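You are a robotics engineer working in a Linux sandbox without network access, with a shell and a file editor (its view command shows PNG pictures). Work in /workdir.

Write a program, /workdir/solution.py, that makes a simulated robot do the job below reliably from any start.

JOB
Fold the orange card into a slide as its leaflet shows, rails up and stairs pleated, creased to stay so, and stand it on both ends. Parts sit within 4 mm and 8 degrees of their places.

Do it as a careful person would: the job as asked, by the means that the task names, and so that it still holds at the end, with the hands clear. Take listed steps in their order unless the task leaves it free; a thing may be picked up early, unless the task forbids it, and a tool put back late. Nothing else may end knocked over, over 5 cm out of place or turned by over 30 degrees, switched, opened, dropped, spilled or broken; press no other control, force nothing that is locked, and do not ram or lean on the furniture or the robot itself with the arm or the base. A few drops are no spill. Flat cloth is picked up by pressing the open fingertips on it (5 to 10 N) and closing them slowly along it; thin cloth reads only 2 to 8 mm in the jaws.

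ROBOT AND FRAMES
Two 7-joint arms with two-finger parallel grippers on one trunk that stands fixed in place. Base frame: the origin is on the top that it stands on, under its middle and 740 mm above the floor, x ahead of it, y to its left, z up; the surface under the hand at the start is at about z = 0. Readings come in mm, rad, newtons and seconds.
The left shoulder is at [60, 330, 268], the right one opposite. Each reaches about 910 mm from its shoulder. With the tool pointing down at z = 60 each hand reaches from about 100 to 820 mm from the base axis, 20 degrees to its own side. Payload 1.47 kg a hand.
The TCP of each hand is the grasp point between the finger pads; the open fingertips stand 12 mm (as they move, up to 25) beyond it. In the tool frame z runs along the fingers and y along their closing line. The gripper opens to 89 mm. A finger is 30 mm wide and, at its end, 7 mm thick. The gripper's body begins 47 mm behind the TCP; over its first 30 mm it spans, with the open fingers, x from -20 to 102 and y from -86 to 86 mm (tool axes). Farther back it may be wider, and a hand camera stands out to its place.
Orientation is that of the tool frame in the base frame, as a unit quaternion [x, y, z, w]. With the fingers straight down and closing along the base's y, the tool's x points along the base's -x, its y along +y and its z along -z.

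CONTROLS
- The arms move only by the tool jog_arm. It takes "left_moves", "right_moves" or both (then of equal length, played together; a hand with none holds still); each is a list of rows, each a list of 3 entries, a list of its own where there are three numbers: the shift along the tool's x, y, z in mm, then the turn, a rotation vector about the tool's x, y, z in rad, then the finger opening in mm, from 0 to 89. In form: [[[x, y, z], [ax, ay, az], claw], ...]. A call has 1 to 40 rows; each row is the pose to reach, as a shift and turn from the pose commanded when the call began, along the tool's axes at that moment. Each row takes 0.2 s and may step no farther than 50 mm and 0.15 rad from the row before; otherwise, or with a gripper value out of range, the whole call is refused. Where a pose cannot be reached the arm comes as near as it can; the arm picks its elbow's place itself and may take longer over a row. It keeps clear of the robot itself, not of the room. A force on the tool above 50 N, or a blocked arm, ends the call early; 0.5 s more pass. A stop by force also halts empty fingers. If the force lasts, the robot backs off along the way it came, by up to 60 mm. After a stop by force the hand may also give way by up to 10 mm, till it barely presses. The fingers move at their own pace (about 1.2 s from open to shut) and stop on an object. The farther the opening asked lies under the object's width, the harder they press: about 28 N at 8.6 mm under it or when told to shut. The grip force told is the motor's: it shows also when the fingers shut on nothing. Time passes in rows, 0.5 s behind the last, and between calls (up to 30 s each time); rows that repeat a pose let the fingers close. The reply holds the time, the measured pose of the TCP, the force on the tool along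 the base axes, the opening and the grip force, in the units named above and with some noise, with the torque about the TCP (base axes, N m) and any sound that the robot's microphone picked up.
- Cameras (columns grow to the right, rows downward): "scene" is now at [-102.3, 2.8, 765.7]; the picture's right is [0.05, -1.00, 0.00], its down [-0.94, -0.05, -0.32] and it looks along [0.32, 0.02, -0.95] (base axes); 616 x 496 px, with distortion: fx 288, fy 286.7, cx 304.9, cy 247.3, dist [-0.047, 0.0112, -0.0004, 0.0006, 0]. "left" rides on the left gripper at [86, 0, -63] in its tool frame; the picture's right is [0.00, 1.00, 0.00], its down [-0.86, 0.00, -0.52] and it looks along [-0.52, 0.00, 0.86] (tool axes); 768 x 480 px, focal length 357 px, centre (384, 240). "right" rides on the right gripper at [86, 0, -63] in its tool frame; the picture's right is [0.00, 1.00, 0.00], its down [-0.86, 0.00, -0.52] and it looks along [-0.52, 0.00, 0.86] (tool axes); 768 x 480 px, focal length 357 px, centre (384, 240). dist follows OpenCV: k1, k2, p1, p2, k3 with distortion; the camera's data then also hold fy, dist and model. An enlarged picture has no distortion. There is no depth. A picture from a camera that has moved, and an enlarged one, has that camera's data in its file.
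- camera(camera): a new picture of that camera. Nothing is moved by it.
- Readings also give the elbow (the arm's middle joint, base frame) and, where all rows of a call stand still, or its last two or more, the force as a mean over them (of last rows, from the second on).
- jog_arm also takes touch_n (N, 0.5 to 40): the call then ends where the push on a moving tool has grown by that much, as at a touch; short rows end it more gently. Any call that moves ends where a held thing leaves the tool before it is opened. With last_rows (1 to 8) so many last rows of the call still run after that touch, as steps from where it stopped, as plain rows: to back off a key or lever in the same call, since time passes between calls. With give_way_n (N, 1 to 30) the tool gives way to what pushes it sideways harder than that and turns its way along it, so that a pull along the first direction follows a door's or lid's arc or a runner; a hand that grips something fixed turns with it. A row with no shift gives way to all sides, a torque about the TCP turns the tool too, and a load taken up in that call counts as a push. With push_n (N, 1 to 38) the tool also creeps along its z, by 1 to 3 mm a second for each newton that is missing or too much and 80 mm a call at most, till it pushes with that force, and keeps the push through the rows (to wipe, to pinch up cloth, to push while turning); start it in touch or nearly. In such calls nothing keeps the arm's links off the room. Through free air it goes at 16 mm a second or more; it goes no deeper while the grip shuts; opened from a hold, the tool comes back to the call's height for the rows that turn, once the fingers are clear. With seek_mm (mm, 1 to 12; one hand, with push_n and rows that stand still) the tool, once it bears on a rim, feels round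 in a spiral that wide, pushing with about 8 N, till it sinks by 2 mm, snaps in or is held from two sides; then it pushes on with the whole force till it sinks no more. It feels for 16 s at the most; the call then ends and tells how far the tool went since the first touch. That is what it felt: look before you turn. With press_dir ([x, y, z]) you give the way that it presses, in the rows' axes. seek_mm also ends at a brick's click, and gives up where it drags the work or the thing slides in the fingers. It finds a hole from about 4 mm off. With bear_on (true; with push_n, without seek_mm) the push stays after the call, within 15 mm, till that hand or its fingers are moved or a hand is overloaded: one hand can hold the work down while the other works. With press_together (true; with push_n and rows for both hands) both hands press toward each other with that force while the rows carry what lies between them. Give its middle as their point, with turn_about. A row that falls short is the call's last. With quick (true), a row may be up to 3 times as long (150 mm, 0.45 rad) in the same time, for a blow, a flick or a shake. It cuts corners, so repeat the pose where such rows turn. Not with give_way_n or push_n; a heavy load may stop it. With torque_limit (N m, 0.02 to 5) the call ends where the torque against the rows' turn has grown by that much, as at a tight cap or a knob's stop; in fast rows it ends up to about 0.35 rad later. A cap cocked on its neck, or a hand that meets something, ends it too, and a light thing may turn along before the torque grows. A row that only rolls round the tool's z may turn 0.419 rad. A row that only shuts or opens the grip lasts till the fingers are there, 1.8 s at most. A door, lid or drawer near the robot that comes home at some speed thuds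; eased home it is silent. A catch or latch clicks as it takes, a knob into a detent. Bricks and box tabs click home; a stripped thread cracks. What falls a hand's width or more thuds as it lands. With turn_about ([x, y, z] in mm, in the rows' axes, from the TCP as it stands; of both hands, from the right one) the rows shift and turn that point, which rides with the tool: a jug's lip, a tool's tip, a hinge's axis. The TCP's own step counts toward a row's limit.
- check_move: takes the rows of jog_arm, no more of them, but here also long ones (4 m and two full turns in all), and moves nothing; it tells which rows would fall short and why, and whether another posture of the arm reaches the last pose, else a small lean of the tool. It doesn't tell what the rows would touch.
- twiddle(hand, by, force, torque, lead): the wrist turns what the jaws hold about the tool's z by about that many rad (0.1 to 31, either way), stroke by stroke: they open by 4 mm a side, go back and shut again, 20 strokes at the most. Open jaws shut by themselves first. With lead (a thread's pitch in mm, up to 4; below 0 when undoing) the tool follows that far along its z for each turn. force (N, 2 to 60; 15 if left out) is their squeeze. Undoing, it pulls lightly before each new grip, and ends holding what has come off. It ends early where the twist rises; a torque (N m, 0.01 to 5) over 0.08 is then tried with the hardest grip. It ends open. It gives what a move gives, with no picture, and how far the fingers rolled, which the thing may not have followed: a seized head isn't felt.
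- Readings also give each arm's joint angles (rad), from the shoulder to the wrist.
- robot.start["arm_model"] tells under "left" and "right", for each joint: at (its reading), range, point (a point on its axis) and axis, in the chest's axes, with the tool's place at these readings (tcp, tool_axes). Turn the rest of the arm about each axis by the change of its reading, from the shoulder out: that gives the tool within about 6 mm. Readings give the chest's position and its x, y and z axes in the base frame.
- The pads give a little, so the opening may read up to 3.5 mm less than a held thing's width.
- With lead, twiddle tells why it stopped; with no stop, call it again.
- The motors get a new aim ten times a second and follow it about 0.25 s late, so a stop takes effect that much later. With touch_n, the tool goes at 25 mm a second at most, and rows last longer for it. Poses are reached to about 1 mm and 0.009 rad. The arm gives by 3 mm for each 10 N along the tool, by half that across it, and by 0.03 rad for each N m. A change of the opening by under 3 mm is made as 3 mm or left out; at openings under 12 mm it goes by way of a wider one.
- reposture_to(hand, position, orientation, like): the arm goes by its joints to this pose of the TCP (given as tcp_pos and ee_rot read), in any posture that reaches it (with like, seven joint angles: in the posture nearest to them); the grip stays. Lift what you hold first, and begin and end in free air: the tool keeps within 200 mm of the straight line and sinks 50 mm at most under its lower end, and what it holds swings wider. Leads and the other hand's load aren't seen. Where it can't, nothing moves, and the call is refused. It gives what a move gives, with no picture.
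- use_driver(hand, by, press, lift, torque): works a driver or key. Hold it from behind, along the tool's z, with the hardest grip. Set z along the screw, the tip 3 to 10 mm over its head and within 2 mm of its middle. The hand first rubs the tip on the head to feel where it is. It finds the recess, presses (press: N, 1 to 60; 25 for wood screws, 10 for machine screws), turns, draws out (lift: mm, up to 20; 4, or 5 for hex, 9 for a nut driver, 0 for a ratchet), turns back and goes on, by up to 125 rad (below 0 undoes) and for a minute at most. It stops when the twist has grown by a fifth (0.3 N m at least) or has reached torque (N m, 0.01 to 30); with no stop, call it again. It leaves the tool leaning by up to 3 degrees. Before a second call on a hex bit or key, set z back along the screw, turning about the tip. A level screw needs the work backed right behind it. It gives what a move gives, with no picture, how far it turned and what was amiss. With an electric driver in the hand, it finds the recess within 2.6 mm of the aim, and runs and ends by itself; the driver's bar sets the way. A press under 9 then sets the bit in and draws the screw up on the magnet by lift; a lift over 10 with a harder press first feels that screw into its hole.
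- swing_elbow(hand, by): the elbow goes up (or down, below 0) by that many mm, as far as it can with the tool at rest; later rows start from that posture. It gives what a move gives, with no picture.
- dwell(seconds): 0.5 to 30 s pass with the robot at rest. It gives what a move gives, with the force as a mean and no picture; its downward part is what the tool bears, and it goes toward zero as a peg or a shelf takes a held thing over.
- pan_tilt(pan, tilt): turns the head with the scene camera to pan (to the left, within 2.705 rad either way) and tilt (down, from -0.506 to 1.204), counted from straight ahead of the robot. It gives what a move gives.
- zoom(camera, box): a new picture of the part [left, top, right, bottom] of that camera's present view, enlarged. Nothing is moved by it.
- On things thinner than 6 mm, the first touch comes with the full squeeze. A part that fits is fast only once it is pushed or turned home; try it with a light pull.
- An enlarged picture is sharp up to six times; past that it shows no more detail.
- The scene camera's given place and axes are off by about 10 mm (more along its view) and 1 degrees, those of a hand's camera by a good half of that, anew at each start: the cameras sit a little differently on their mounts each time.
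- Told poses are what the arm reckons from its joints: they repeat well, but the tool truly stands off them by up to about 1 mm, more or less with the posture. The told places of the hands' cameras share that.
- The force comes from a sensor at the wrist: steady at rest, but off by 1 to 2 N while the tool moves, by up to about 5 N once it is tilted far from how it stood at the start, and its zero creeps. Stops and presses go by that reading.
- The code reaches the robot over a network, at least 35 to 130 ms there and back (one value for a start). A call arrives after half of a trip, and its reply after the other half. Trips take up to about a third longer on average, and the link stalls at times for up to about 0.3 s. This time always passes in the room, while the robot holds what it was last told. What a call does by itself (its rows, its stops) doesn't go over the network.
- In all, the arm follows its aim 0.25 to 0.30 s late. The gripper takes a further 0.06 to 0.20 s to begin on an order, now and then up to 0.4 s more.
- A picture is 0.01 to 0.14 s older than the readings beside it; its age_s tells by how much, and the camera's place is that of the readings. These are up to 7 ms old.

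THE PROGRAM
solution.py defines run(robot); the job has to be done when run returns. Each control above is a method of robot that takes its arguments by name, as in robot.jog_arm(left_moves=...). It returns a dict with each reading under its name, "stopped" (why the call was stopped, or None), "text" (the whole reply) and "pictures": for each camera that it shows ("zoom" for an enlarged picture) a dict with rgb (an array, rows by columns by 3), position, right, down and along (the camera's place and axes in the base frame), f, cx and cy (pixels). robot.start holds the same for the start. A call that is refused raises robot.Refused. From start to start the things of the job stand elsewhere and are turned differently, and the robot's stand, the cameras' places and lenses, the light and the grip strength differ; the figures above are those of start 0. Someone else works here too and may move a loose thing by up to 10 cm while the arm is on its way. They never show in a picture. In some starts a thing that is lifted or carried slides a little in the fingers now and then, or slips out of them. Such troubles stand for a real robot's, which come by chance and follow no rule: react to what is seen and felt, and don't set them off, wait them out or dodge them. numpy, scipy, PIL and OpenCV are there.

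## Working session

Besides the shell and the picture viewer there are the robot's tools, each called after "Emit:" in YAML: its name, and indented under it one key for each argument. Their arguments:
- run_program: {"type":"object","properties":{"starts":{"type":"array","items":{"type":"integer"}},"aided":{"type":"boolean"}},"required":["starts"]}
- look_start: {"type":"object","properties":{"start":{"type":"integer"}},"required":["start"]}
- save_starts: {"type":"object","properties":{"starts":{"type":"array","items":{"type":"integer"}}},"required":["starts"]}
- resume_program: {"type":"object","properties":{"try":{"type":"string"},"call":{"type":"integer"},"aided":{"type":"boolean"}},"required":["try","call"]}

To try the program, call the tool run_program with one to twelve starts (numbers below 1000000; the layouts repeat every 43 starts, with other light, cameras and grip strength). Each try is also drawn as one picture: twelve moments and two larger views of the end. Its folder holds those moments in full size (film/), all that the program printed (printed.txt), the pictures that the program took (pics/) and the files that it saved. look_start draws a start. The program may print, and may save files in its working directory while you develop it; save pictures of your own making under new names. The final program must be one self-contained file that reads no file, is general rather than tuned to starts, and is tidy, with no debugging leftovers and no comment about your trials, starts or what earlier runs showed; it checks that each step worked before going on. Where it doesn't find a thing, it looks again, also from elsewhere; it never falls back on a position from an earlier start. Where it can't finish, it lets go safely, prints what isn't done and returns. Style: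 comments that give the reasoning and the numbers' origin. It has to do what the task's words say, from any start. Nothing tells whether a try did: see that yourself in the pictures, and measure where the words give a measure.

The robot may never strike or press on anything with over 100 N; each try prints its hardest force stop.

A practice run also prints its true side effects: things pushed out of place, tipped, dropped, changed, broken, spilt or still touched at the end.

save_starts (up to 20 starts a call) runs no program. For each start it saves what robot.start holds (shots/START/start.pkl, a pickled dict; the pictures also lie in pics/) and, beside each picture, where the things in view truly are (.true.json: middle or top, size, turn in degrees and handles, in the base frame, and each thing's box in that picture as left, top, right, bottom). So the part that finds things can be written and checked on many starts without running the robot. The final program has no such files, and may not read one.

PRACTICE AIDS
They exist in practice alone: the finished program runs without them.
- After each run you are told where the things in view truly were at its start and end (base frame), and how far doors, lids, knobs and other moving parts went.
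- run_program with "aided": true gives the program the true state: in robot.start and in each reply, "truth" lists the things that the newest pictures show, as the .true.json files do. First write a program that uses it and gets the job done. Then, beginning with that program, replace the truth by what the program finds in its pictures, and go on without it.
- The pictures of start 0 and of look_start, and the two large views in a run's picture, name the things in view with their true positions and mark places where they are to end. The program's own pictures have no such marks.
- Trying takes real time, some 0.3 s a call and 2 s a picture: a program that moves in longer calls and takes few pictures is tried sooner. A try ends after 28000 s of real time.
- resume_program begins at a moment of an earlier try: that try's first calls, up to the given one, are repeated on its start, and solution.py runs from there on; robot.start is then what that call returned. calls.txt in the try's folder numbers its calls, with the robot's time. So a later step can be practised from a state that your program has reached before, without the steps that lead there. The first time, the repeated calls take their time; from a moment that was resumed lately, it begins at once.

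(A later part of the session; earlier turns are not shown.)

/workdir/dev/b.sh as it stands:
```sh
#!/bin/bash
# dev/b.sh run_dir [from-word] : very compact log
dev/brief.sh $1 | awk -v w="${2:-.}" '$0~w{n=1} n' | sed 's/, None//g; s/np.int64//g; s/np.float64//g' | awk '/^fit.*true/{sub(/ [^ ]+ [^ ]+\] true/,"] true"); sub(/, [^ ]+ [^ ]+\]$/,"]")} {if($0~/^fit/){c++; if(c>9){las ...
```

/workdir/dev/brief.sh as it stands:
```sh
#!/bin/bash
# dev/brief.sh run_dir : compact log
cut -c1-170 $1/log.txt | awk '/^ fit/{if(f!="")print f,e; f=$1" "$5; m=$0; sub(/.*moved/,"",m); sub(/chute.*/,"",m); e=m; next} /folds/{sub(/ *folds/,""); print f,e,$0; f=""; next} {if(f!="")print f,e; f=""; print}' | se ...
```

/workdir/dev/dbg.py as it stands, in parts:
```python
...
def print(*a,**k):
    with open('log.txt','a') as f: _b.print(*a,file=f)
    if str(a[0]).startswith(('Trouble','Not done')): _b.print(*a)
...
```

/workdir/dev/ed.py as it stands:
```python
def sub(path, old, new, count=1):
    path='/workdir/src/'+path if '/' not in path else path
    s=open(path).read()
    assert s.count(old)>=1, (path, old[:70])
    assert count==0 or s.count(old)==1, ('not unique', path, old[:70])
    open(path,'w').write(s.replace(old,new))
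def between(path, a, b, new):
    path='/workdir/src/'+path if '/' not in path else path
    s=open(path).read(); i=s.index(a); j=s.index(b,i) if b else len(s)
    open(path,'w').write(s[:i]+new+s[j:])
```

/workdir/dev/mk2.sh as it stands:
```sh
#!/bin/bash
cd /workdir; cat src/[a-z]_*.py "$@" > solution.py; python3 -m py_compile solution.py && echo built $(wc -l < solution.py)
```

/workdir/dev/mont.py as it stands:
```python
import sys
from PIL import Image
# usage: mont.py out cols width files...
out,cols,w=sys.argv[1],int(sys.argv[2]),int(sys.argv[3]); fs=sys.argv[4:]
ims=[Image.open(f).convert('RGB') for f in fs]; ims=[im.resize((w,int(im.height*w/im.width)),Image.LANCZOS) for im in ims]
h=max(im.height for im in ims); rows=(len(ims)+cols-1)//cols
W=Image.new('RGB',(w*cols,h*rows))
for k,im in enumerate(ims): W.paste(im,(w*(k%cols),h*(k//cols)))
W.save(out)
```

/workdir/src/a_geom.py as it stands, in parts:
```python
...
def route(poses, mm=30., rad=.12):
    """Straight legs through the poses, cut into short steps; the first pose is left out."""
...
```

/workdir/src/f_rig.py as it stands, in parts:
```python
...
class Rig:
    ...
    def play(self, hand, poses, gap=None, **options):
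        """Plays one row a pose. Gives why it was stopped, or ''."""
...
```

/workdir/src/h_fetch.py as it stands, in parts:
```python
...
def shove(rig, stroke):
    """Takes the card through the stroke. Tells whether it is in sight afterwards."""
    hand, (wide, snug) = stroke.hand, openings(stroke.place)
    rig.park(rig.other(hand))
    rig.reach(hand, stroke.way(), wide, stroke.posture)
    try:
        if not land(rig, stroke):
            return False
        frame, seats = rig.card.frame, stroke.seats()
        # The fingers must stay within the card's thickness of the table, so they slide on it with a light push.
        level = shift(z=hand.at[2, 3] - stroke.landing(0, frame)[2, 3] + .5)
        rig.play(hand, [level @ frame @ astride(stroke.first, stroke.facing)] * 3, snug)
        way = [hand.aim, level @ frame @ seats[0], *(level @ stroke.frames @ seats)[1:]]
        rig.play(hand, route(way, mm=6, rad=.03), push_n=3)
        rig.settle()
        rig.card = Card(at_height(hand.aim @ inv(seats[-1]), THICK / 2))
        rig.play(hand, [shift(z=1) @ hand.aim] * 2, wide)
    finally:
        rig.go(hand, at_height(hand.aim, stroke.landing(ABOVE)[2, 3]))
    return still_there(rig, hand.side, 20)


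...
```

```bash
cd /workdir; awk '$2>100 && $2<520 {printf "%s:%s:%s ", $1,$2,substr($4,1,3)}' runs/090_start179/calls.txt; echo; ls runs/090_start179/pics | head -100 | tr '\n' ' '; dev/b.sh runs/091_start179 | grep -v '^fit\|folds' | head -60
```

```text
70:101.4:rep 71:103.6:rep 72:106.3:rep 73:107.7:rep 74:109.2:rep 75:109.4:cam 76:129.0:jog 77:131.7:rep 78:133.3:rep 79:135.5:rep 80:136.8:rep 81:138.2:rep 82:139.5:rep 83:140.6:jog 84:141.7:jog 85:141.9:cam 86:143.5:jog 87:143.6:cam 88:145.2:jog 89:147.3:jog 90:148.6:jog 91:157.1:jog 92:158.2:dwe 93:159.3:jog 94:161.0:jog 95:161.2:cam 96:176.0:rep 97:177.1:jog 98:178.2:jog 99:178.4:cam 100:179.9:jog 101:180.1:cam 102:181.7:jog 103:184.0:jog 104:185.3:jog 105:188.0:jog 106:189.2:dwe 107:190.3:jog 108:192.0:jog 109:192.1:cam 110:208.1:rep 111:209.6:rep 112:211.3:rep 113:212.9:rep 114:214.4:rep 115:215.7:rep 116:216.8:jog 117:217.9:jog 118:218.1:cam 119:219.7:jog 120:219.8:cam 121:221.4:jog 122:223.6:jog 123:224.8:jog 124:232.5:jog 125:233.7:dwe 126:234.8:jog 127:236.5:jog 128:236.6:cam 129:241.6:rep 130:242.9:rep 131:244.4:rep 132:246.1:rep 133:247.6:rep 134:249.1:rep 135:250.6:rep 136:252.2:rep 137:253.7:rep 138:255.0:rep 139:256.2:rep 140:257.3:jog 141:258.4:jog 142:258.5:cam 143:260.1:jog 144:260.2:cam 145:261.8:jog 146:263.9:jog 147:265.2:jog 148:271.9:jog 149:273.1:dwe 150:274.2:jog 151:275.9:jog 152:276.0:cam 153:278.8:rep 154:280.1:rep 155:281.8:rep 156:283.4:rep 157:285.6:rep 158:287.1:rep 159:288.8:rep 160:289.9:rep 161:292.0:rep 162:294.1:pan 163:294.2:cam 164:297.3:pan 165:297.4:cam 166:299.5:pan 167:299.7:cam 168:304.5:jog 169:306.5:rep 170:307.9:rep 171:310.2:rep 172:312.4:rep 173:313.8:rep 174:315.2:rep 175:316.5:jog 176:317.6:jog 177:317.7:cam 178:319.4:jog 179:319.5:cam 180:321.1:jog 181:323.3:jog 182:324.6:jog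 183:328.1:jog 184:329.2:dwe 185:330.3:jog 186:332.0:jog 187:332.1:cam 188:334.1:rep 189:335.6:rep 190:337.0:rep 191:338.6:rep 192:340.1:rep 193:341.6:rep 194:343.7:pan 195:343.8:cam 196:346.9:pan 197:347.0:cam 198:349.1:pan 199:349.2:cam 200:353.0:dwe 201:354.1:jog 202:355.2:jog 203:357.3:pan 204:357.4:cam 205:360.5:pan 206:360.6:cam 207:362.7:pan 208:362.9:cam 209:367.8:cam 210:369.6:jog 211:370.9:rep 212:372.3:rep 213:373.6:rep 214:374.7:jog 215:374.9:cam 216:377.4:rep 217:378.7:rep 218:381.0:rep 219:382.4:rep 220:384.0:rep 221:385.4:rep 222:386.5:jog 223:386.6:cam 224:388.1:rep 225:389.5:rep 226:390.6:jog 227:390.7:cam 228:392.2:rep 229:393.8:rep 230:396.1:rep 231:397.7:rep 232:399.0:rep 233:399.2:cam 234:399.9:cam 235:401.6:jog 236:403.0:rep 237:405.2:rep 238:407.3:rep 239:409.2:jog 240:409.4:cam 241:410.8:rep 242:412.2:rep 243:413.6:rep 244:414.7:jog 245:414.9:cam 246:416.4:rep 247:417.9:rep 248:419.4:rep 249:421.1:rep 250:422.2:jog 251:422.3:cam 252:423.9:rep 253:426.2:rep 254:426.4:cam 255:433.1:rep 256:435.4:rep 257:436.9:rep 258:439.1:rep 259:440.6:rep 260:441.9:rep 261:443.5:rep 262:444.6:jog 263:445.7:jog 264:445.8:cam 265:447.4:jog 266:447.6:cam 267:449.1:jog 268:451.6:jog 269:452.9:jog 270:459.6:jog 271:460.7:dwe 272:461.8:jog 273:463.5:jog 274:463.7:cam 275:465.8:jog 276:467.0:rep 277:468.1:jog 278:469.2:jog 279:469.4:cam 280:471.0:jog 281:471.1:cam 282:472.7:jog 283:474.9:jog 284:476.2:jog 285:480.5:jog 286:481.6:dwe 287:482.7:jog 288:484.4:jog 289:484.6:cam 290:486.3:rep 291:487.9:rep 292:489.4:rep 293:491.6:rep 294:493.1:rep 295:494.5:rep 296:496.6:jog 297:498.4:rep 298:500.7:rep 299:502.1:rep 300:504.4:rep 301:505.9:rep 302:508.0:rep 303:509.9:jog 304:510.1:cam 305:511.3:jog 306:515.4:jog 307:517.0:jog 308:519.2:jog 
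000_left.json 000_left.png 000_right.json 000_right.png 000_scene.json 000_scene.png 005_scene.json 005_scene.png 007_scene.json 007_scene.png 009_scene.json 009_scene.png 021_scene.json 021_scene.png 023_scene.json 023_scene.png 025_scene.json 025_scene.png 026_scene.json 026_scene.png 033_left.json 033_left.png 042_left.json 042_left.png 048_left.json 048_left.png 056_scene.json 056_scene.png 057_scene.json 057_scene.png 069_right.json 069_right.png 076_right.json 076_right.png 081_right.json 081_right.png 089_scene.json 089_scene.png 101_left.json 101_left.png 103_left.json 103_left.png 113_left.json 113_left.png 118_left.json 118_left.png 120_left.json 120_left.png 129_left.json 129_left.png 139_left.json 139_left.png 142_left.json 142_left.png 151_left.json 151_left.png 166_left.json 166_left.png 169_left.json 169_left.png 178_left.json 178_left.png 190_scene.json 190_scene.png 192_scene.json 192_scene.png 194_scene.json 194_scene.png 205_right.json 205_right.png 207_right.json 207_right.png 215_right.json 215_right.png 224_scene.json 224_scene.png 226_scene.json 226_scene.png 228_scene.json 228_scene.png 233_scene.json 233_scene.png 235_scene.json 235_scene.png 237_scene.json 237_scene.png 238_scene.json 238_scene.png 244_left.json 244_left.png 252_left.json 252_left.png 257_left.json 257_left.png 263_scene.json 263_scene.png 264_scene.json 264_scene.png 270_right.json 270_right.png > survey [] t0 call 0
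> locate [] t11 call 8
> study ['left'] t34 call 22
> study ['right'] t78 call 48
 plan cpu 16
 stroke left 1 210 n 8 from [160.4 97.3] -117 to [141.8 98.6] -89 over -228
 stroke right 1 171 n 23 from [141.8 98.6] -89 to [-119.5 196.4] -25 over 24
> shove [] t112 call 75
 plan cpu 8
 stroke left -1 171 n 27 from [140.7 99.2] -89 to [-140.3 242.3] -41 over 45
> shove [] t165 call 94
> locate [] t213 call 114
 plan cpu 0
 stroke right -1 130 n 5 from [-80.1 257.5] -50 to [-119.6 211.9] -34 over 24
> shove [] t249 call 134
> take ['left', -1] t282 call 154
> __init__  t316 call 173
> start_rail [1] t374 call 206
> crease_rail [1] t415 call 222
> start_rail [-1] t460 call 238
> crease_rail [-1] t499 call 254
> bend_platform [] t544 call 270
> __init__  t582 call 281
> pleat [(1)] t602 call 296
> pleat [(2)] t634 call 306
> pleat [(2), (3.190525419232439)] t665 call 316
> pleat [(3)] t694 call 326
> pleat [(4)] t724 call 336
> pleat [(5)] t759 call 347
> mend_platform [] t796 call 358
> hand_over [182.0, 29.0] t796 call 358
> stand [True] t817 call 369
The slide stands on both ends.
The top riser is folded by 83 degrees where the leaflet shows 94.
The middle riser is folded by 83 degrees where the leaflet shows 94.
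The bottom riser is folded by 83 degrees where the leaflet shows 94.
END 850.9 [-47.3 -82.6 87. -82.8 87.1 -83.4 86.8 88.9]
```

```bash
cd /workdir/runs/090_start179/pics; python3 ../../../dev/mont.py /tmp/m.png 4 400 103_left.png 113_left.png 120_left.png 129_left.png 142_left.png 151_left.png 169_left.png 178_left.png 194_scene.png 207_right.png 215_right.png 228_scene.png; ls | tr '\n' ' ' | cut -c1900-2600
```

```text
t.png 410_right.json 410_right.png 413_right.json 413_right.png 430_right.json 430_right.png 441_right.json 441_right.png 444_right.json 444_right.png 447_right.json 447_right.png 470_left.json 470_left.png 471_right.json 471_right.png 477_right.json 477_right.png 478_left.json 478_left.png 485_left.json 485_left.png 486_right.json 486_right.png 495_left.json 495_left.png 496_right.json 496_right.png 506_left.json 506_left.png 507_right.json 507_right.png 517_left.json 517_left.png 518_right.json 518_right.png 527_left.json 527_left.png 528_right.json 528_right.png 539_left.json 539_left.png 540_right.json 540_right.png 551_left.json 551_left.png 552_right.json 552_right.png 558_right.json 55
```

View /tmp/m.png

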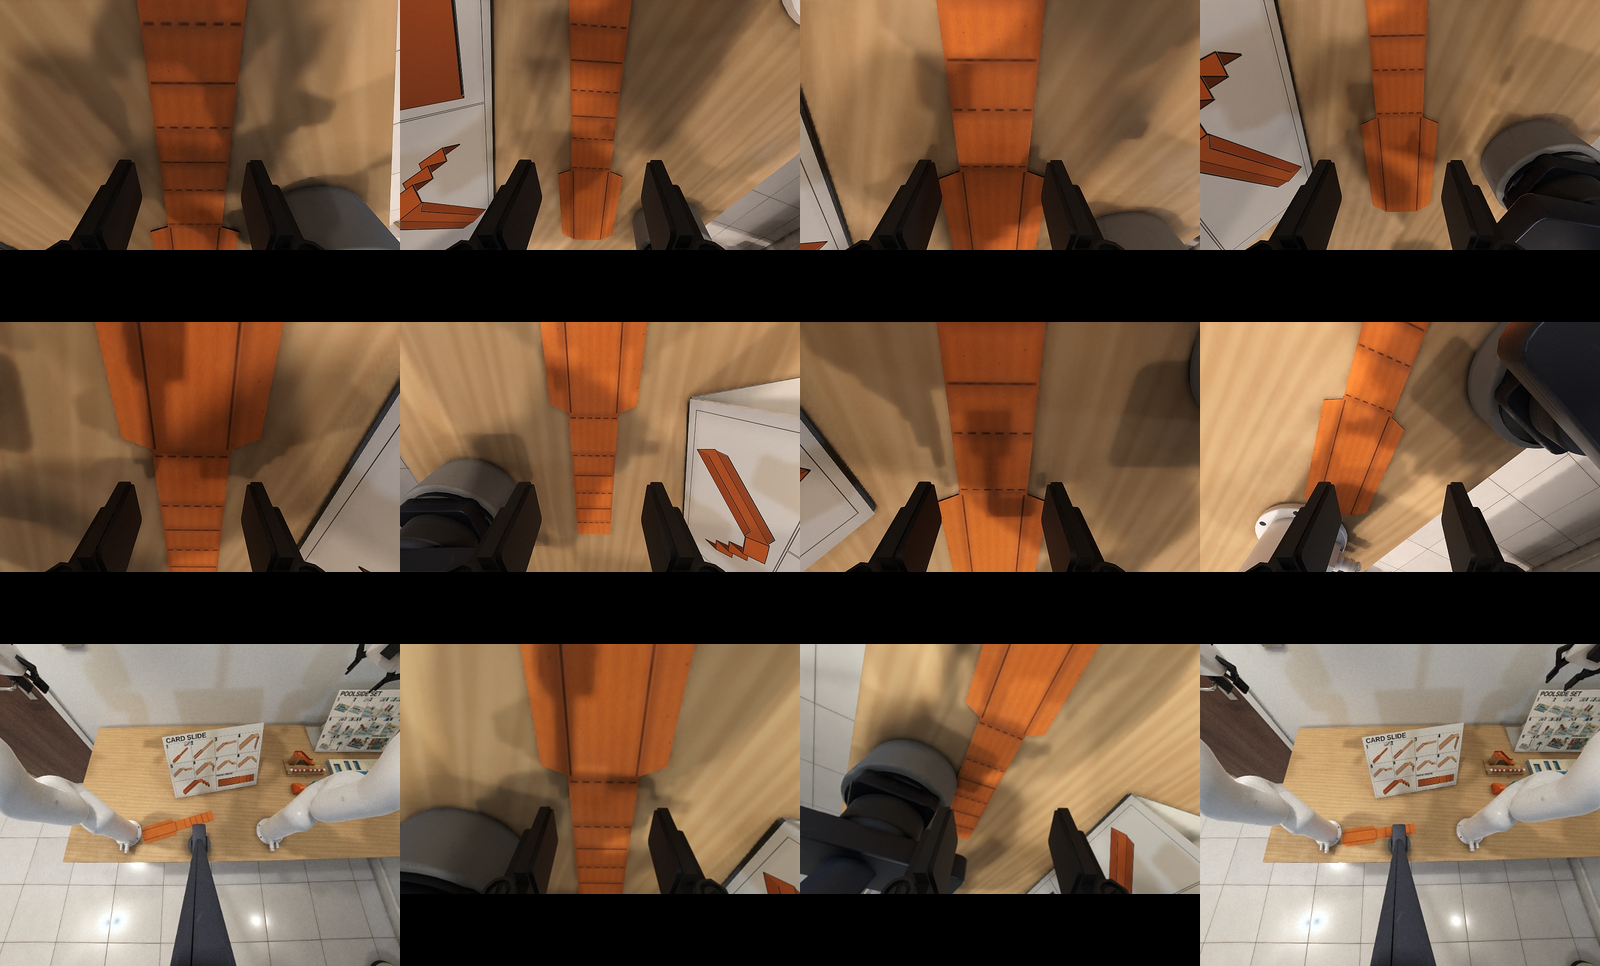

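```bash
cd /workdir; cat > solution.py <<'E'
def run(robot):
    print(robot.start['text'][:1500])
    print(robot.start.get('stopped'))
E
```

```text
(no output)
```

Emit:
resume_program:
  try: "090_start179"
  call: 148
  aided: true

```text
start 179: the program ran to its end; ended at 272 s after 0 calls; force stops 0; side effects: card slide is still touched; picture: runs/092_start179/film.png
truly, at the start (base frame, mm): orange card slide middle [124.0, 27.0, 1.0], turned -117.0 degrees; slide leaflet middle [366.0, -76.0, 133.0], turned -80.0 degrees
truly, at the end (base frame, mm): orange card slide middle [70.0, 185.0, 1.0], turned -74.0 degrees; orange card slide platform middle [99.0, 87.0, 1.0], turned to 0.0 degrees (shut -42.0, open 0.0); orange card slide near rail middle [39.0, 175.0, 1.0], turned to 0.0 degrees (shut 92.0, open 0.0); orange card slide top riser middle [109.0, 53.0, 1.0], turned to 0.0 degrees (shut -94.0, open 0.0); orange card slide far rail middle [102.0, 193.0, 1.0], turned to 0.1 degrees (shut 92.0, open 0.0); orange card slide upper tread middle [117.0, 26.0, 1.0], turned to 0.0 degrees (shut 94.0, open 0.0); orange card slide middle riser middle [125.0, -1.0, 1.0], turned to 0.0 degrees (shut -94.0, open 0.0); orange card slide lower tread middle [133.0, -28.0, 1.0], turned to 0.0 degrees (shut 94.0, open 0.0); orange card slide bottom riser middle [140.0, -55.0, 1.0], turned to -0.0 degrees (shut -94.0, open 0.0); slide leaflet middle [366.0, -76.0, 133.0], turned -80.0 degrees; water chute middle [438.0, -567.0, 48.0], turned -90.0 degrees; beaded lane line middle [375.0, -575.0, 23.0], turned -90.0 degrees; wooden parts holder middle [410.0, -575.0, 44.0], turned -90.0 degrees; slide tower middle [275.0, -580.0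, 41.0], turned -90.0 degrees
truly, parts that move: orange card slide far rail turns from 92 (shut) to 0 (open) degrees: 0 at the start, 0 to 0.1 on the way, 0.1 at the end; orange card slide near rail turns from 92 (shut) to 0 (open) degrees: 0 at the start, 0 to 0 on the way, 0 at the end; orange card slide platform turns from -42 (shut) to 0 (open) degrees: -0 at the start, -0 to -0 on the way, 0 at the end; orange card slide top riser turns from -94 (shut) to 0 (open) degrees: -0 at the start, -0 to -0 on the way, 0 at the end; orange card slide upper tread turns from 94 (shut) to 0 (open) degrees: -0 at the start, -0 to -0 on the way, 0 at the end; orange card slide middle riser turns from -94 (shut) to 0 (open) degrees: -0 at the start, -0 to -0 on the way, 0 at the end; orange card slide lower tread turns from 94 (shut) to 0 (open) degrees: -0 at the start, -0 to -0 on the way, 0 at the end; orange card slide bottom riser turns from -94 (shut) to 0 (open) degrees: -0 at the start, -0 to -0 on the way, -0 at the end
time_s: 271.9
left_tcp_pos: [58.2, 110.6, 24.6]
left_ee_rot: [0.898, -0.44, 0.001, -0.002]
left_ft_force: [0.7, -1.9, 3.4]
left_ft_torque: [0.08, -0.12, -0.05]
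left_finger_gap: 50.4
left_gripper_force: 0.2
left_joint angles: [-0.29, -0.668, 1.566, 2.763, -2.018, -0.754, 2.515]
left_elbow: [-99.0, 227.9, 498.1]
right_tcp_pos: [464.7, -538.8, 435.7]
right_ee_rot: [0.91, -0.409, 0.039, -0.063]
right_ft_force: [-0.1, 0.5, 0.3]
right_ft_torque: [-0.1, -0.01, 0.0]
right_finger_gap: 88.8
right_gripper_force: 0.1
right_joint angles: [-2.454, 0.192, 2.059, 1.55, -0.047, 1.599, 0.449]
right_elbow: [65.0, -386.1, 560.1]
left joints allow a turn about the tool's z of: [0.698, -0.698]
chest position: [-0.0, -0.1, 267.9]
chest axes: [[1.0, 0.0, 0.0], [0.0, 1.0, 0.0], [0.0, 0.0, 1.0]]
head pan, tilt: [0.0, 1.199]
None
```

Emit:
resume_program:
  try: "090_start179"
  call: 183
  aided: true

```text
start 179: the program ran to its end; ended at 328 s after 0 calls; force stops 1, the hardest at 56 N; side effects: card slide platform is still touched; card slide far rail is still touched; card slide is still touched; picture: runs/093_start179/film.png
truly, at the start (base frame, mm): orange card slide middle [124.0, 27.0, 1.0], turned -117.0 degrees; slide leaflet middle [366.0, -76.0, 133.0], turned -80.0 degrees
truly, at the end (base frame, mm): orange card slide middle [47.0, 185.0, 1.0], turned -83.0 degrees; orange card slide platform middle [60.0, 84.0, 1.0], turned to 0.1 degrees (shut -42.0, open 0.0); orange card slide top riser middle [64.0, 48.0, 1.0], turned to 0.0 degrees (shut -94.0, open 0.0); orange card slide upper tread middle [68.0, 20.0, 1.0], turned to -0.0 degrees (shut 94.0, open 0.0); orange card slide middle riser middle [71.0, -8.0, 1.0], turned to 0.3 degrees (shut -94.0, open 0.0); orange card slide far rail middle [79.0, 188.0, 1.0], turned to -0.1 degrees (shut 92.0, open 0.0); orange card slide near rail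 middle [15.0, 180.0, 1.0], turned to 0.4 degrees (shut 92.0, open 0.0); orange card slide lower tread middle [75.0, -35.0, 1.0], turned to 0.0 degrees (shut 94.0, open 0.0); orange card slide bottom riser middle [78.0, -63.0, 1.0], turned to -0.0 degrees (shut -94.0, open 0.0); slide leaflet middle [366.0, -76.0, 133.0], turned -80.0 degrees
truly, parts that move: orange card slide platform turns from -42 (shut) to 0 (open) degrees: 0 at the start, 0 to 0.1 on the way, 0.1 at the end; orange card slide near rail turns from 92 (shut) to 0 (open) degrees: 0 at the start, 0 to 0.4 on the way, 0.4 at the end; orange card slide top riser turns from -94 (shut) to 0 (open) degrees: 0 at the start, 0 to 0 on the way, 0 at the end; orange card slide far rail turns from 92 (shut) to 0 (open) degrees: 0.1 at the start, -0.1 to 0.1 on the way, -0.1 at the end; orange card slide upper tread turns from 94 (shut) to 0 (open) degrees: 0 at the start, 0 to 0 on the way, -0 at the end; orange card slide middle riser turns from -94 (shut) to 0 (open) degrees: 0 at the start, 0 to 0.3 on the way, 0.3 at the end; orange card slide lower tread turns from 94 (shut) to 0 (open) degrees: 0 at the start, 0 to 0 on the way, 0 at the end; orange card slide bottom riser turns from -94 (shut) to 0 (open) degrees: -0 at the start, -0 to -0 on the way, -0 at the end
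time_s: 328.1
left_tcp_pos: [464.1, 539.5, 435.2]
left_ee_rot: [0.101, 0.992, -0.035, 0.064]
left_ft_force: [-0.3, -0.2, -0.2]
left_ft_torque: [0.04, -0.06, 0.01]
left_finger_gap: 58.4
left_gripper_force: 0.0
left_joint angles: [-2.473, 0.183, 2.07, 1.55, -0.038, 1.6, 2.532]
left_elbow: [66.0, 383.9, 561.1]
right_tcp_pos: [67.6, 89.8, 25.4]
right_ee_rot: [0.504, 0.863, -0.019, 0.033]
right_ft_force: [0.2, -0.6, 5.1]
right_ft_torque: [-0.03, 0.05, -0.03]
right_finger_gap: 50.4
right_gripper_force: 0.3
right_joint angles: [0.389, 0.667, 1.173, 2.306, -0.918, 0.864, 0.136]
right_elbow: [224.0, -210.1, 486.1]
right joints allow a turn about the tool's z of: [3.316, -1.571]
chest position: [-0.0, -0.1, 267.9]
chest axes: [[1.0, 0.0, 0.0], [0.0, 1.0, 0.0], [0.0, 0.0, 1.0]]
head pan, tilt: [0.0, 1.199]
stops so far: 1, the hardest at 56 N
stopped in row 15 (right hand): the force on the tool passed its limit at 56 N (the readings are from after the stop); the commanded pose is now the measured one
stopped in row 15 (right hand): the force on the tool passed its limit at 56 N (the readings are from after the stop); the commanded pose is now the measured one
```

```bash
cd /workdir; dev/mk2.sh
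```

```text
built 1897
```

```bash
cd /workdir; wc -l solution.py; cmp solution.py dev/solution_090.py && echo same
cat > solution.py <<'E'
import numpy as np
from scipy.spatial.transform import Rotation
def run(robot):
    s=robot.start
    R=Rotation.from_quat(s['right_ee_rot']).as_matrix(); print(s['right_tcp_pos'], s['right_ee_rot'])
    d=R.T@np.array([-1.,0.3,0]); d/=np.linalg.norm(d)
    rows=[[(d*6*k).tolist(),[0,0,0],50] for k in range(1,14)]
    r=robot.jog_arm(right_moves=rows,push_n=3,touch_n=8)
    print(r['stopped'], r['right_tcp_pos'], r['right_ft_force'], r['time_s']-s['time_s'])
E
cat src/d_room.py | head -110
```

```text
1897 solution.py
same
# ------------------------------------------------------------------------------------------------- room

CELL = 4.
GRID = np.stack(np.meshgrid(np.arange(-800, 800, CELL), np.arange(-900, 900, CELL), [0.], indexing='ij'), -1)[:, :, 0]
CLUTTER = 280.          # the tallest thing on the table is the leaflet, 265 mm
TOYS = 125.             # more than the toys on their holders are high, and than the holders reach beyond them
HOVER = 350.            # a hand that points down clears it with its TCP this high
DEPTH = 800.            # the table from its open edge to the wall
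SPACE = 8.              # spacing of the table of distances
MARGIN = 12.            # the least clearance of a planned way; half of it is for the cameras' error
# The robot's own stand as upright boxes with round corners, measured in side views:
# middle (x, y), half the sides (x, y) without the corners, the corners' radius, foot and top.
STAND = [(0, 0, 0, 0, 50, 0, 50), (0, 0, 0, 0, 36, 0, 82), (-16, 0, 85, 21, 4, 82, 107), (-70, 0, 0, 0, 25, 82, 120)]
STAND += [(-.27 * (z - 95), 0, 16, 12, 4, z, z + 30) for z in range(100, 680, 30)]              # the leaning mast
for _y in (330, -330):      # each arm's foot (as stout as check_move takes it to be), its column and its plugs
    STAND += [(60, _y, 0, 0, 67, 0, 100), (60, _y, 0, 0, 52, 0, 230), (25, _y, 35, 0, 26, 15, 75)]
HEAD = (-150, 0, 20, 0, 66, 684, 850)
# Balls that roughly fill the stand, to tell what it hides from a camera.
STAND_BALLS = np.array([(x + dx, y, z, wide + radius + 3) for x, y, long, wide, radius, foot, top in STAND
                        for dx in np.linspace(wide - long, long - wide, 1 + (long - wide) // 12)
                        for z in np.arange(foot + 10, top, 25)])


def cell_of(points):
    return (points[..., :2] - GRID[0, 0, :2]) / CELL


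def patch_sizes(mask):
    """For each cell the side of a square as large as the patch of the mask that it belongs to."""
    labels, _ = ndimage.label(mask)
    return mask * CELL * np.sqrt(np.bincount(labels.ravel()))[labels]


class Room:
    """Where the table is bare, where it ends, and how far any point is from all that must not be touched.

    A place up to the leaflet's height is free if some view shows bare table through it, or bare table lies under it."""

    def __init__(self, views, covered=False):
        """covered marks the cells under the card."""
        # The cells round the stand's feet are hidden by the robot itself.
        feet = np.linalg.norm(GRID, axis=-1) < 130
        for y in (330, -330):
            feet |= np.linalg.norm(GRID - (60, y, 0), axis=-1) < 110
        covered = ndimage.binary_dilation(covered & np.ones_like(feet), iterations=2)
        grounds, toys = [], np.zeros_like(feet)
        for view in views:
            wood, orange = view.wood_and_orange()
            ground = ndimage.binary_opening(wood | orange & covered, iterations=2)
            # The leaflet's drawings are as warm as wood, but small.
            grounds.append(ground & (patch_sizes(ground) > 130))
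            # An orange toy has wood round most of its rim, and an orange drawing has paper.
            spots, count = ndimage.label(ndimage.binary_opening(orange & ~covered, iterations=2))
            rim = (spots > 0) & ~ndimage.binary_erosion(spots)
            votes = ndimage.binary_dilation(grounds[-1], iterations=2) - .4
            toys |= np.bincount(spots[rim], votes[rim], count + 1)[spots] > 0
        # So are the door and far furniture, but they do not hang together with the table.
        wood = np.any(grounds, 0)
        labels, _ = ndimage.label(wood | feet)
        wood &= labels == np.bincount(labels[wood], minlength=1).argmax()
        if wood.sum() * CELL ** 2 < 300 ** 2:
            raise Trouble('the table is not to be seen')

        # The robot is mounted at the table's open side, so that is the nearest edge; the wall is at the opposite one.
        hull = cv2.convexHull(GRID[wood & ~covered][:, :2].astype(np.float32))[:, 0]
        angles = np.radians(np.arange(0, 360, .2))
        normals = np.c_[np.cos(angles), np.sin(angles)]
        extent = (hull @ normals.T).max(0)
        self.outward, self.edge = np.r_[normals[extent.argmin()], 0], extent.min()

        self.bare = wood | feet | covered
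        blocked = ndimage.binary_opening(~self.bare & (self.beyond_edge(GRID) < -16), iterations=2)
        # Toys lie on holders of the table's own wood, so the table counts as taken all round anything orange.
        toys = cv2.distanceTransform(np.uint8(~toys), cv2.DIST_L2, 0) * CELL < TOYS
        step = round(SPACE / CELL)
        plan = GRID[::step, ::step, None].astype(np.float32)
        z = np.arange(-120, 1000, SPACE, dtype=np.float32)
        field = np.maximum(DEPTH + self.beyond_edge(plan), 0 * z).astype(np.float32)
        grounds = [ndimage.binary_erosion(ground & wood).astype(np.float32) for ground in grounds]
        for level in np.arange(0, CLUTTER, 20, dtype=np.float32):
            solid = blocked.copy()
            for view, ground in zip(views, grounds):
                eye = view.frame[:3, 3]
                behind = eye + (GRID - eye) * eye[2] / max(eye[2] - level, 1)
                solid &= view.sample(ground, cell_of(behind)[..., ::-1]) < 1
            solid |= toys & (level < TOYS)
            sideways = CELL * cv2.distanceTransform(np.uint8(~solid), cv2.DIST_L2, 0)[::step, ::step, None]
            field = np.minimum(field, np.hypot(sideways, np.maximum(abs(z - level - 10) - 10, 0)))
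        for x, y, long, wide, radius, foot, top in STAND + [HEAD]:
            sideways = np.linalg.norm(np.maximum(abs(plan[..., :2] - np.float32([x, y])) - np.float32([long, wide]), 0), axis=-1)
            outside = np.hypot(np.maximum(sideways - radius, 0), np.maximum(0, np.maximum(foot - z, z - top)))
            field = np.minimum(field, outside + np.minimum(outside, MARGIN / 2))    # no camera is needed to place the stand
        self.field, self.corner = field, np.r_[GRID[0, 0, :2], z[0]]

    def beyond_edge(self, points):
        return points @ self.outward - self.edge

    def to_things(self, points):
        """Distance to the things on the table, the wall and the robot's stand."""
        index = ((points - self.corner) / SPACE).reshape(-1, 3).T
        return ndimage.map_coordinates(self.field, index, order=1, mode='nearest').reshape(points.shape[:-1])

    def to_table(self, points):
        return np.hypot(np.maximum(self.beyond_edge(points), 0), np.maximum(points[..., 2], 0))
```

Emit:
resume_program:
  try: "090_start179"
  call: 182
  aided: true

```text
start 179: the program ran to its end; ended at 326 s after 1 calls; force stops 0; side effects: none; picture: runs/094_start179/film.png
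truly, at the start (base frame, mm): orange card slide middle [124.0, 27.0, 1.0], turned -117.0 degrees; slide leaflet middle [366.0, -76.0, 133.0], turned -80.0 degrees
truly, at the end (base frame, mm): orange card slide middle [68.0, 185.0, 1.0], turned -74.0 degrees; orange card slide platform middle [97.0, 87.0, 1.0], turned to -0.0 degrees (shut -42.0, open 0.0); orange card slide top riser middle [107.0, 52.0, 1.0], turned to 0.0 degrees (shut -94.0, open 0.0); orange card slide upper tread middle [115.0, 25.0, 1.0], turned to -0.0 degrees (shut 94.0, open 0.0); orange card slide middle riser middle [123.0, -2.0, 1.0], turned to 0.0 degrees (shut -94.0, open 0.0); orange card slide far rail middle [100.0, 193.0, 1.0], turned to 0.1 degrees (shut 92.0, open 0.0); orange card slide near rail middle [37.0, 174.0, 1.0], turned to 0.0 degrees (shut 92.0, open 0.0); orange card slide lower tread middle [131.0, -29.0, 1.0], turned to 0.0 degrees (shut 94.0, open 0.0); orange card slide bottom riser middle [139.0, -55.0, 1.0], turned to -0.0 degrees (shut -94.0, open 0.0); slide leaflet middle [366.0, -76.0, 133.0], turned -80.0 degrees
truly, parts that move: orange card slide platform turns from -42 (shut) to 0 (open) degrees: 0 at the start, 0 to 0 on the way, -0 at the end; orange card slide near rail turns from 92 (shut) to 0 (open) degrees: 0 at the start, 0 to 0 on the way, 0 at the end; orange card slide top riser turns from -94 (shut) to 0 (open) degrees: 0 at the start, 0 to 0 on the way, 0 at the end; orange card slide far rail turns from 92 (shut) to 0 (open) degrees: 0.1 at the start, 0.1 to 0.1 on the way, 0.1 at the end; orange card slide upper tread turns from 94 (shut) to 0 (open) degrees: 0 at the start, 0 to 0 on the way, -0 at the end; orange card slide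 middle riser turns from -94 (shut) to 0 (open) degrees: 0 at the start, 0 to 0 on the way, 0 at the end; orange card slide lower tread turns from 94 (shut) to 0 (open) degrees: 0 at the start, 0 to 0 on the way, 0 at the end; orange card slide bottom riser turns from -94 (shut) to 0 (open) degrees: -0 at the start, -0 to -0 on the way, -0 at the end
[97.9, 92.0, 23.6] [0.599, 0.801, 0.0, -0.001]
stopped in row 2 (right hand): the force on the tool changed by as much as was asked; the commanded pose now lies on the row's line, as far along as the tool got [95.3, 93.2, 23.0] [-0.2, -0.2, 0.2] 1.0
```

```bash
cd /workdir; dev/mk2.sh
```

```text
built 1897
```

```bash
cd /workdir; cat > solution.py <<'E'
import numpy as np
from scipy.spatial.transform import Rotation
def run(robot):
    s=robot.start
    def move(s,v,n,t):
        R=Rotation.from_quat(s['right_ee_rot']).as_matrix()
        d=R.T@np.array(v,float); d/=np.linalg.norm(d)
        rows=[[(d*6*k).tolist(),[0,0,0],50] for k in range(1,n+1)]
        r=robot.jog_arm(right_moves=rows,push_n=3,touch_n=t)
        print(v,n,t,(r['stopped'] or '')[:70], r['right_tcp_pos'], r['right_ft_force'], round(r['time_s']-s['time_s'],1))
        return r
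    s=move(s,[1,-.3,0],6,8)
    s=move(s,[-1,.3,0],4,8)
    s=move(s,[1,-.3,0],4,15)
    s=move(s,[-1,.3,0],4,15)
    s=move(s,[-1,0,0],14,15)
    s=move(s,[-1,0,0],6,15)
E
```

```text
(no output)
```

Emit:
resume_program:
  try: "090_start179"
  call: 182
  aided: true

```text
start 179: the program ran to its end; ended at 338 s after 6 calls; force stops 0; side effects: card slide is still touched; card slide platform is still touched; card slide upper tread is still touched; picture: runs/095_start179/film.png
truly, at the start (base frame, mm): orange card slide middle [124.0, 27.0, 1.0], turned -117.0 degrees; slide leaflet middle [366.0, -76.0, 133.0], turned -80.0 degrees
truly, at the end (base frame, mm): orange card slide middle [-27.0, 171.0, 1.0], turned -57.0 degrees; orange card slide platform middle [28.0, 85.0, 1.0], turned to 0.0 degrees (shut -42.0, open 0.0); orange card slide top riser middle [48.0, 55.0, 1.0], turned to -0.0 degrees (shut -94.0, open 0.0); orange card slide near rail middle [-54.0, 153.0, 1.0], turned to 0.0 degrees (shut 92.0, open 0.0); orange card slide upper tread middle [63.0, 32.0, 1.0], turned to 0.0 degrees (shut 94.0, open 0.0); orange card slide far rail middle [1.0, 188.0, 1.0], turned to 0.1 degrees (shut 92.0, open 0.0); orange card slide bottom riser middle [108.0, -39.0, 1.0], turned to -0.0 degrees (shut -94.0, open 0.0); slide leaflet middle [366.0, -76.0, 133.0], turned -80.0 degrees
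truly, parts that move: orange card slide platform turns from -42 (shut) to 0 (open) degrees: -0 at the start, -0 to -0 on the way, 0 at the end; orange card slide top riser turns from -94 (shut) to 0 (open) degrees: 0 at the start, 0 to 0 on the way, -0 at the end; orange card slide upper tread turns from 94 (shut) to 0 (open) degrees: 0 at the start, 0 to 0 on the way, 0 at the end; orange card slide middle riser turns from -94 (shut) to 0 (open) degrees: 0 at the start, 0 to 0 on the way, 0 at the end; orange card slide far rail turns from 92 (shut) to 0 (open) degrees: 0.1 at the start, 0.1 to 0.1 on the way, 0.1 at the end; orange card slide near rail turns from 92 (shut) to 0 (open) degrees: 0 at the start, 0 to 0 on the way, 0 at the end; orange card slide lower tread turns from 94 (shut) to 0 (open) degrees: 0 at the start, 0 to 0 on the way, 0 at the end; orange card slide bottom riser turns from -94 (shut) to 0 (open) degrees: -0 at the start, -0 to -0 on the way, -0 at the end
[1, -0.3, 0] 6 8  [131.2, 81.6, 22.9] [-1.3, 0.9, 4.0] 2.1
[-1, 0.3, 0] 4 8  [109.4, 87.8, 23.1] [1.5, -1.6, 4.0] 1.7
[1, -0.3, 0] 4 15  [131.7, 81.8, 22.7] [-1.2, 1.5, 3.2] 1.6
[-1, 0.3, 0] 4 15  [109.2, 88.2, 22.9] [0.1, 0.4, 0.5] 1.7
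[-1, 0, 0] 14 15  [25.3, 88.6, 24.7] [1.2, -0.7, 5.0] 4.0
[-1, 0, 0] 6 15  [-10.8, 88.0, 24.5] [0.9, -0.5, 3.5] 2.2
```

```bash
cd /workdir; dev/mk2.sh
```

```text
built 1897
```

```bash
cd /workdir; python3 - <<'E'
import sys; sys.path.insert(0,'dev')
from ed import sub
sub('src/h_fetch.py',"""        rig.play(hand, route(way, mm=6, rad=.03), push_n=3)
""","""        # Sliding takes 2 N; a card that has run against something ends the stroke.
        rig.play(hand, route(way, mm=6, rad=.03), push_n=3, touch_n=10)
""")
E
grep -n "touch_n=10" src/h_fetch.py; cat dev/chain.py; cat dev/r7.py; ls runs/086_start133 | grep -v jpg | tr '\n' ' '; cat runs/086_start133/log.txt | grep -v '^ fit' | cut -c1-170 | head -60
```

```text
163:        rig.play(hand, route(way, mm=6, rad=.03), push_n=3, touch_n=10)
import numpy as np
from scipy.optimize import minimize
np.set_printoptions(precision=1,suppress=True,linewidth=150)
L=np.array([44,28,28,28,28,28.])
def pts(q):
    th=np.radians(np.cumsum(q)); n=len(q)
    return np.vstack([[0,0],np.cumsum(np.c_[np.cos(th),np.sin(th)]*L[:n,None],0)])   # H1..H(n+1)
class Chain:
    def __init__(s,f=.11,e0=9.,a=.48,b=4.,rel=.85,kpow=1.):
        s.q=np.zeros(6); s.r=np.zeros(6); s.D=np.zeros(6); s.x=np.ones(6); s.f=f; s.e0=e0; s.a=a; s.b=b; s.rel=rel; s.kpow=kpow
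    def E(s): return np.maximum(s.e0,s.a*s.D+s.b)
    def k(s): return (s.e0/s.E())**s.kpow/s.e0
    def upd(s,hold=False):
        s.D=np.maximum(s.D,abs(s.q)); E=s.E()
        if hold: s.x=np.where(abs(s.q-s.r)>E*s.rel,s.rel,s.x); E=E*s.rel
        s.r=np.clip(s.r,s.q-E,s.q+E)
    def step(s,n,P=None,th=None):
        """hinges 0..n-1 active; hinge n-1 at P, child direction th"""
        E=s.E()[:n]; k=s.k()[:n]; r=s.r[:n]; q0=s.q[:n].copy(); eps=.15
        def fn(q):
            d=q-r; c=np.clip(d,-E,E); dq=q-q0; sq=np.sqrt(dq*dq+eps*eps)
            return (k*c*(d-c/2)).sum()+s.f*sq.sum(), k*c+s.f*dq/sq
        cons=[]
        if P is not None:
            def c(q): return np.r_[pts(q)[n-1]-P, q.sum()-th] if n>2 else np.r_[q[0]-np.degrees(np.arctan2(P[1],P[0])),q.sum()-th] if n==2 else np.r_[q.sum()-th]
            cons=[{'type':'eq','fun':c}]
        res=minimize(fn,q0,jac=True,constraints=cons,bounds=[(-140,175)]*n,method='SLSQP',options=dict(maxiter=200,ftol=1e-7))
        s.q[:n]=res.x; s.upd()
    def move(s,n,P,th,step=3.):
        P0=pts(s.q)[n-1]; t0=s.q[:n].sum(); N=int(max(1,abs(th-t0)/step,np.linalg.norm(P-P0)/1.))
        for i in range(N): s.step(n,P0+(P-P0)*(i+1)/N,t0+(th-t0)*(i+1)/N)
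    def free(s):
        k=s.k(); b=s.f/k; s.q=np.clip(s.q,s.r-b,s.r+b)
if __name__=='__main__':
    c=Chain()
    for k,tos in enumerate([(-88,),(-130,-142),(130,145,152),(-130,-150,-160,-170),(130,150,170,180),(-130,-150,-160,-170)]):
        P=pts(c.q)[k]; t0=c.q[:k].sum()
        for to in tos: c.move(k+1,P,t0+to); print(k,to,c.q)
        c.upd(True); c.move(k+1,P,t0+(np.sign(to)*88 if k else -52)); c.free(); print('free',c.q)
_run=run
@_guard
def run(robot):
    global Rig, carry_on, inspect
    rig=_restore(robot,_CK)[0]; _T['rig']=rig
    class Rig(Rig):
        def __new__(c,robot): return rig
    _first=[1]; _co=carry_on; _ins=inspect; n=[0]
    def inspect(*a,**k):
        c=_ins(*a,**k); n[0]+=1
        if n[0]==2: c.folds[1]+=5
        return c
    def carry_on(rig,exacting):
        if _first: _first.pop(); stand(rig,True)
        else: _co(rig,exacting)
    _T['ck']=0
    _run(robot); print('END',_T['last']['time_s'],rig.card.folds)
_CK='085_start133/ck341.pkl'
calls.txt film film.png fits.pkl log.txt pics printed.txt solution.py > stand [True] t704 call 341
     folds [-49.7 -85.8  87.6 -83.2  86.9 -82.9  86.7  85.9] true [-49.6, -86.2, 88.9, -84.5, 87.7, -83.5, 87.9, 88.6]
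     folds [-49.9 -85.   87.6 -83.1  86.7 -82.8  86.7  85.9] true [-49.6, -85.6, 88.7, -84.2, 87.6, -83.4, 87.9, 88.6]
Trouble: the folds have opened on the way.
> back_off [] t711 call 346
> __init__ [<<run_path>.Rig object at 0x7ffac63e9a90>] t714 call 348
     folds [-49.9 -83.8  87.  -82.5  86.8 -81.4  86.7  85.9] true [-50.4, -84.0, 88.7, -83.6, 87.6, -83.3, 87.9, 88.6]
> hand_over [182.0] t730 call 358
     folds [-50.6 -83.6  87.4 -81.9  86.5 -83.   86.7  85.9] true [-50.4, -84.0, 88.7, -83.6, 87.6, -83.3, 87.9, 88.6]
> hand_over [177.0] t738 call 365
     folds [-50.  -83.8  87.7 -82.9  86.2 -81.8  86.7  85.9] true [-50.4, -84.0, 88.6, -83.6, 87.6, -83.3, 87.9, 88.6]
> pleat [5] t746 call 372
     folds [-50.4 -85.6  95.8 -77.9  54.2 -70.2  86.7  85.9] true [-50.4, -86.5, 97.3, -77.9, 50.4, -67.3, 87.9, 88.6]
> pleat [np.int64(5)] t781 call 382
     folds [-50.6 -85.5  98.1 -83.8  66.  -78.4  86.7  85.9] true [-50.3, -86.4, 99.8, -84.7, 63.4, -77.2, 87.9, 88.6]
> pleat [np.int64(5), 4.0] t815 call 392
     folds [-50.8 -85.7  98.3 -83.9  70.2 -78.8  86.7  85.9] true [-50.3, -86.4, 99.4, -84.7, 69.2, -79.8, 87.9, 88.6]
> mend_platform [] t849 call 402
> hand_over [182.0] t849 call 402
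     folds [-50.5 -86.1  98.1 -82.4  67.7 -79.9  86.7  85.9] true [-50.3, -86.4, 99.4, -84.7, 69.2, -79.8, 87.9, 88.6]
> hand_over [182.0, 29.0] t862 call 409
     folds [-50.  -85.9  97.8 -83.6  68.4 -78.5  86.7  85.9] true [-50.3, -86.4, 99.4, -84.7, 69.2, -79.8, 87.9, 88.6]
> stand [True] t876 call 419
     folds [-50.2 -85.8  97.9 -83.5  68.3 -79.1  86.7  85.9] true [-50.3, -86.4, 99.4, -84.7, 69.2, -79.8, 87.9, 88.6]
     folds [-50.  -85.2  98.1 -83.2  68.4 -79.3  86.7  85.9] true [-50.0, -85.6, 99.3, -84.3, 69.2, -79.8, 87.9, 88.6]
     folds [-50.4 -84.9  98.1 -83.1  68.4 -79.4  86.7  85.9] true [-50.0, -85.6, 99.3, -84.3, 69.2, -79.8, 87.9, 88.6]
     folds [-48.8 -84.5  98.1 -83.1  68.4 -79.4  86.7  85.9] true [-48.4, -85.2, 99.3, -84.2, 69.2, -79.8, 87.9, 88.6]
     folds [-48.3 -83.7  98.1 -82.9  68.4 -79.4  86.7  85.9] true [-48.0, -84.4, 99.3, -83.9, 69.2, -79.8, 87.9, 88.6]
     folds [-47.8 -82.9  98.1 -82.5  68.4 -79.4  86.7  85.9] true [-47.5, -83.6, 99.3, -83.5, 69.2, -79.8, 87.9, 88.6]
     folds [-47.9 -82.   98.2 -81.4  67.8 -80.7  86.7  85.9] true [-47.5, -82.8, 99.3, -83.3, 69.2, -79.8, 87.9, 88.6]
The slide stands on both ends.
The top riser is folded by 82 degrees where the leaflet shows 94.
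The middle riser is folded by 81 degrees where the leaflet shows 94.
The lower tread is folded by 68 degrees where the leaflet shows 94.
The bottom riser is folded by 81 degrees where the leaflet shows 94.
END 904.2 [-47.9 -82.   98.2 -81.4  67.8 -80.7  86.7  85.9]
```

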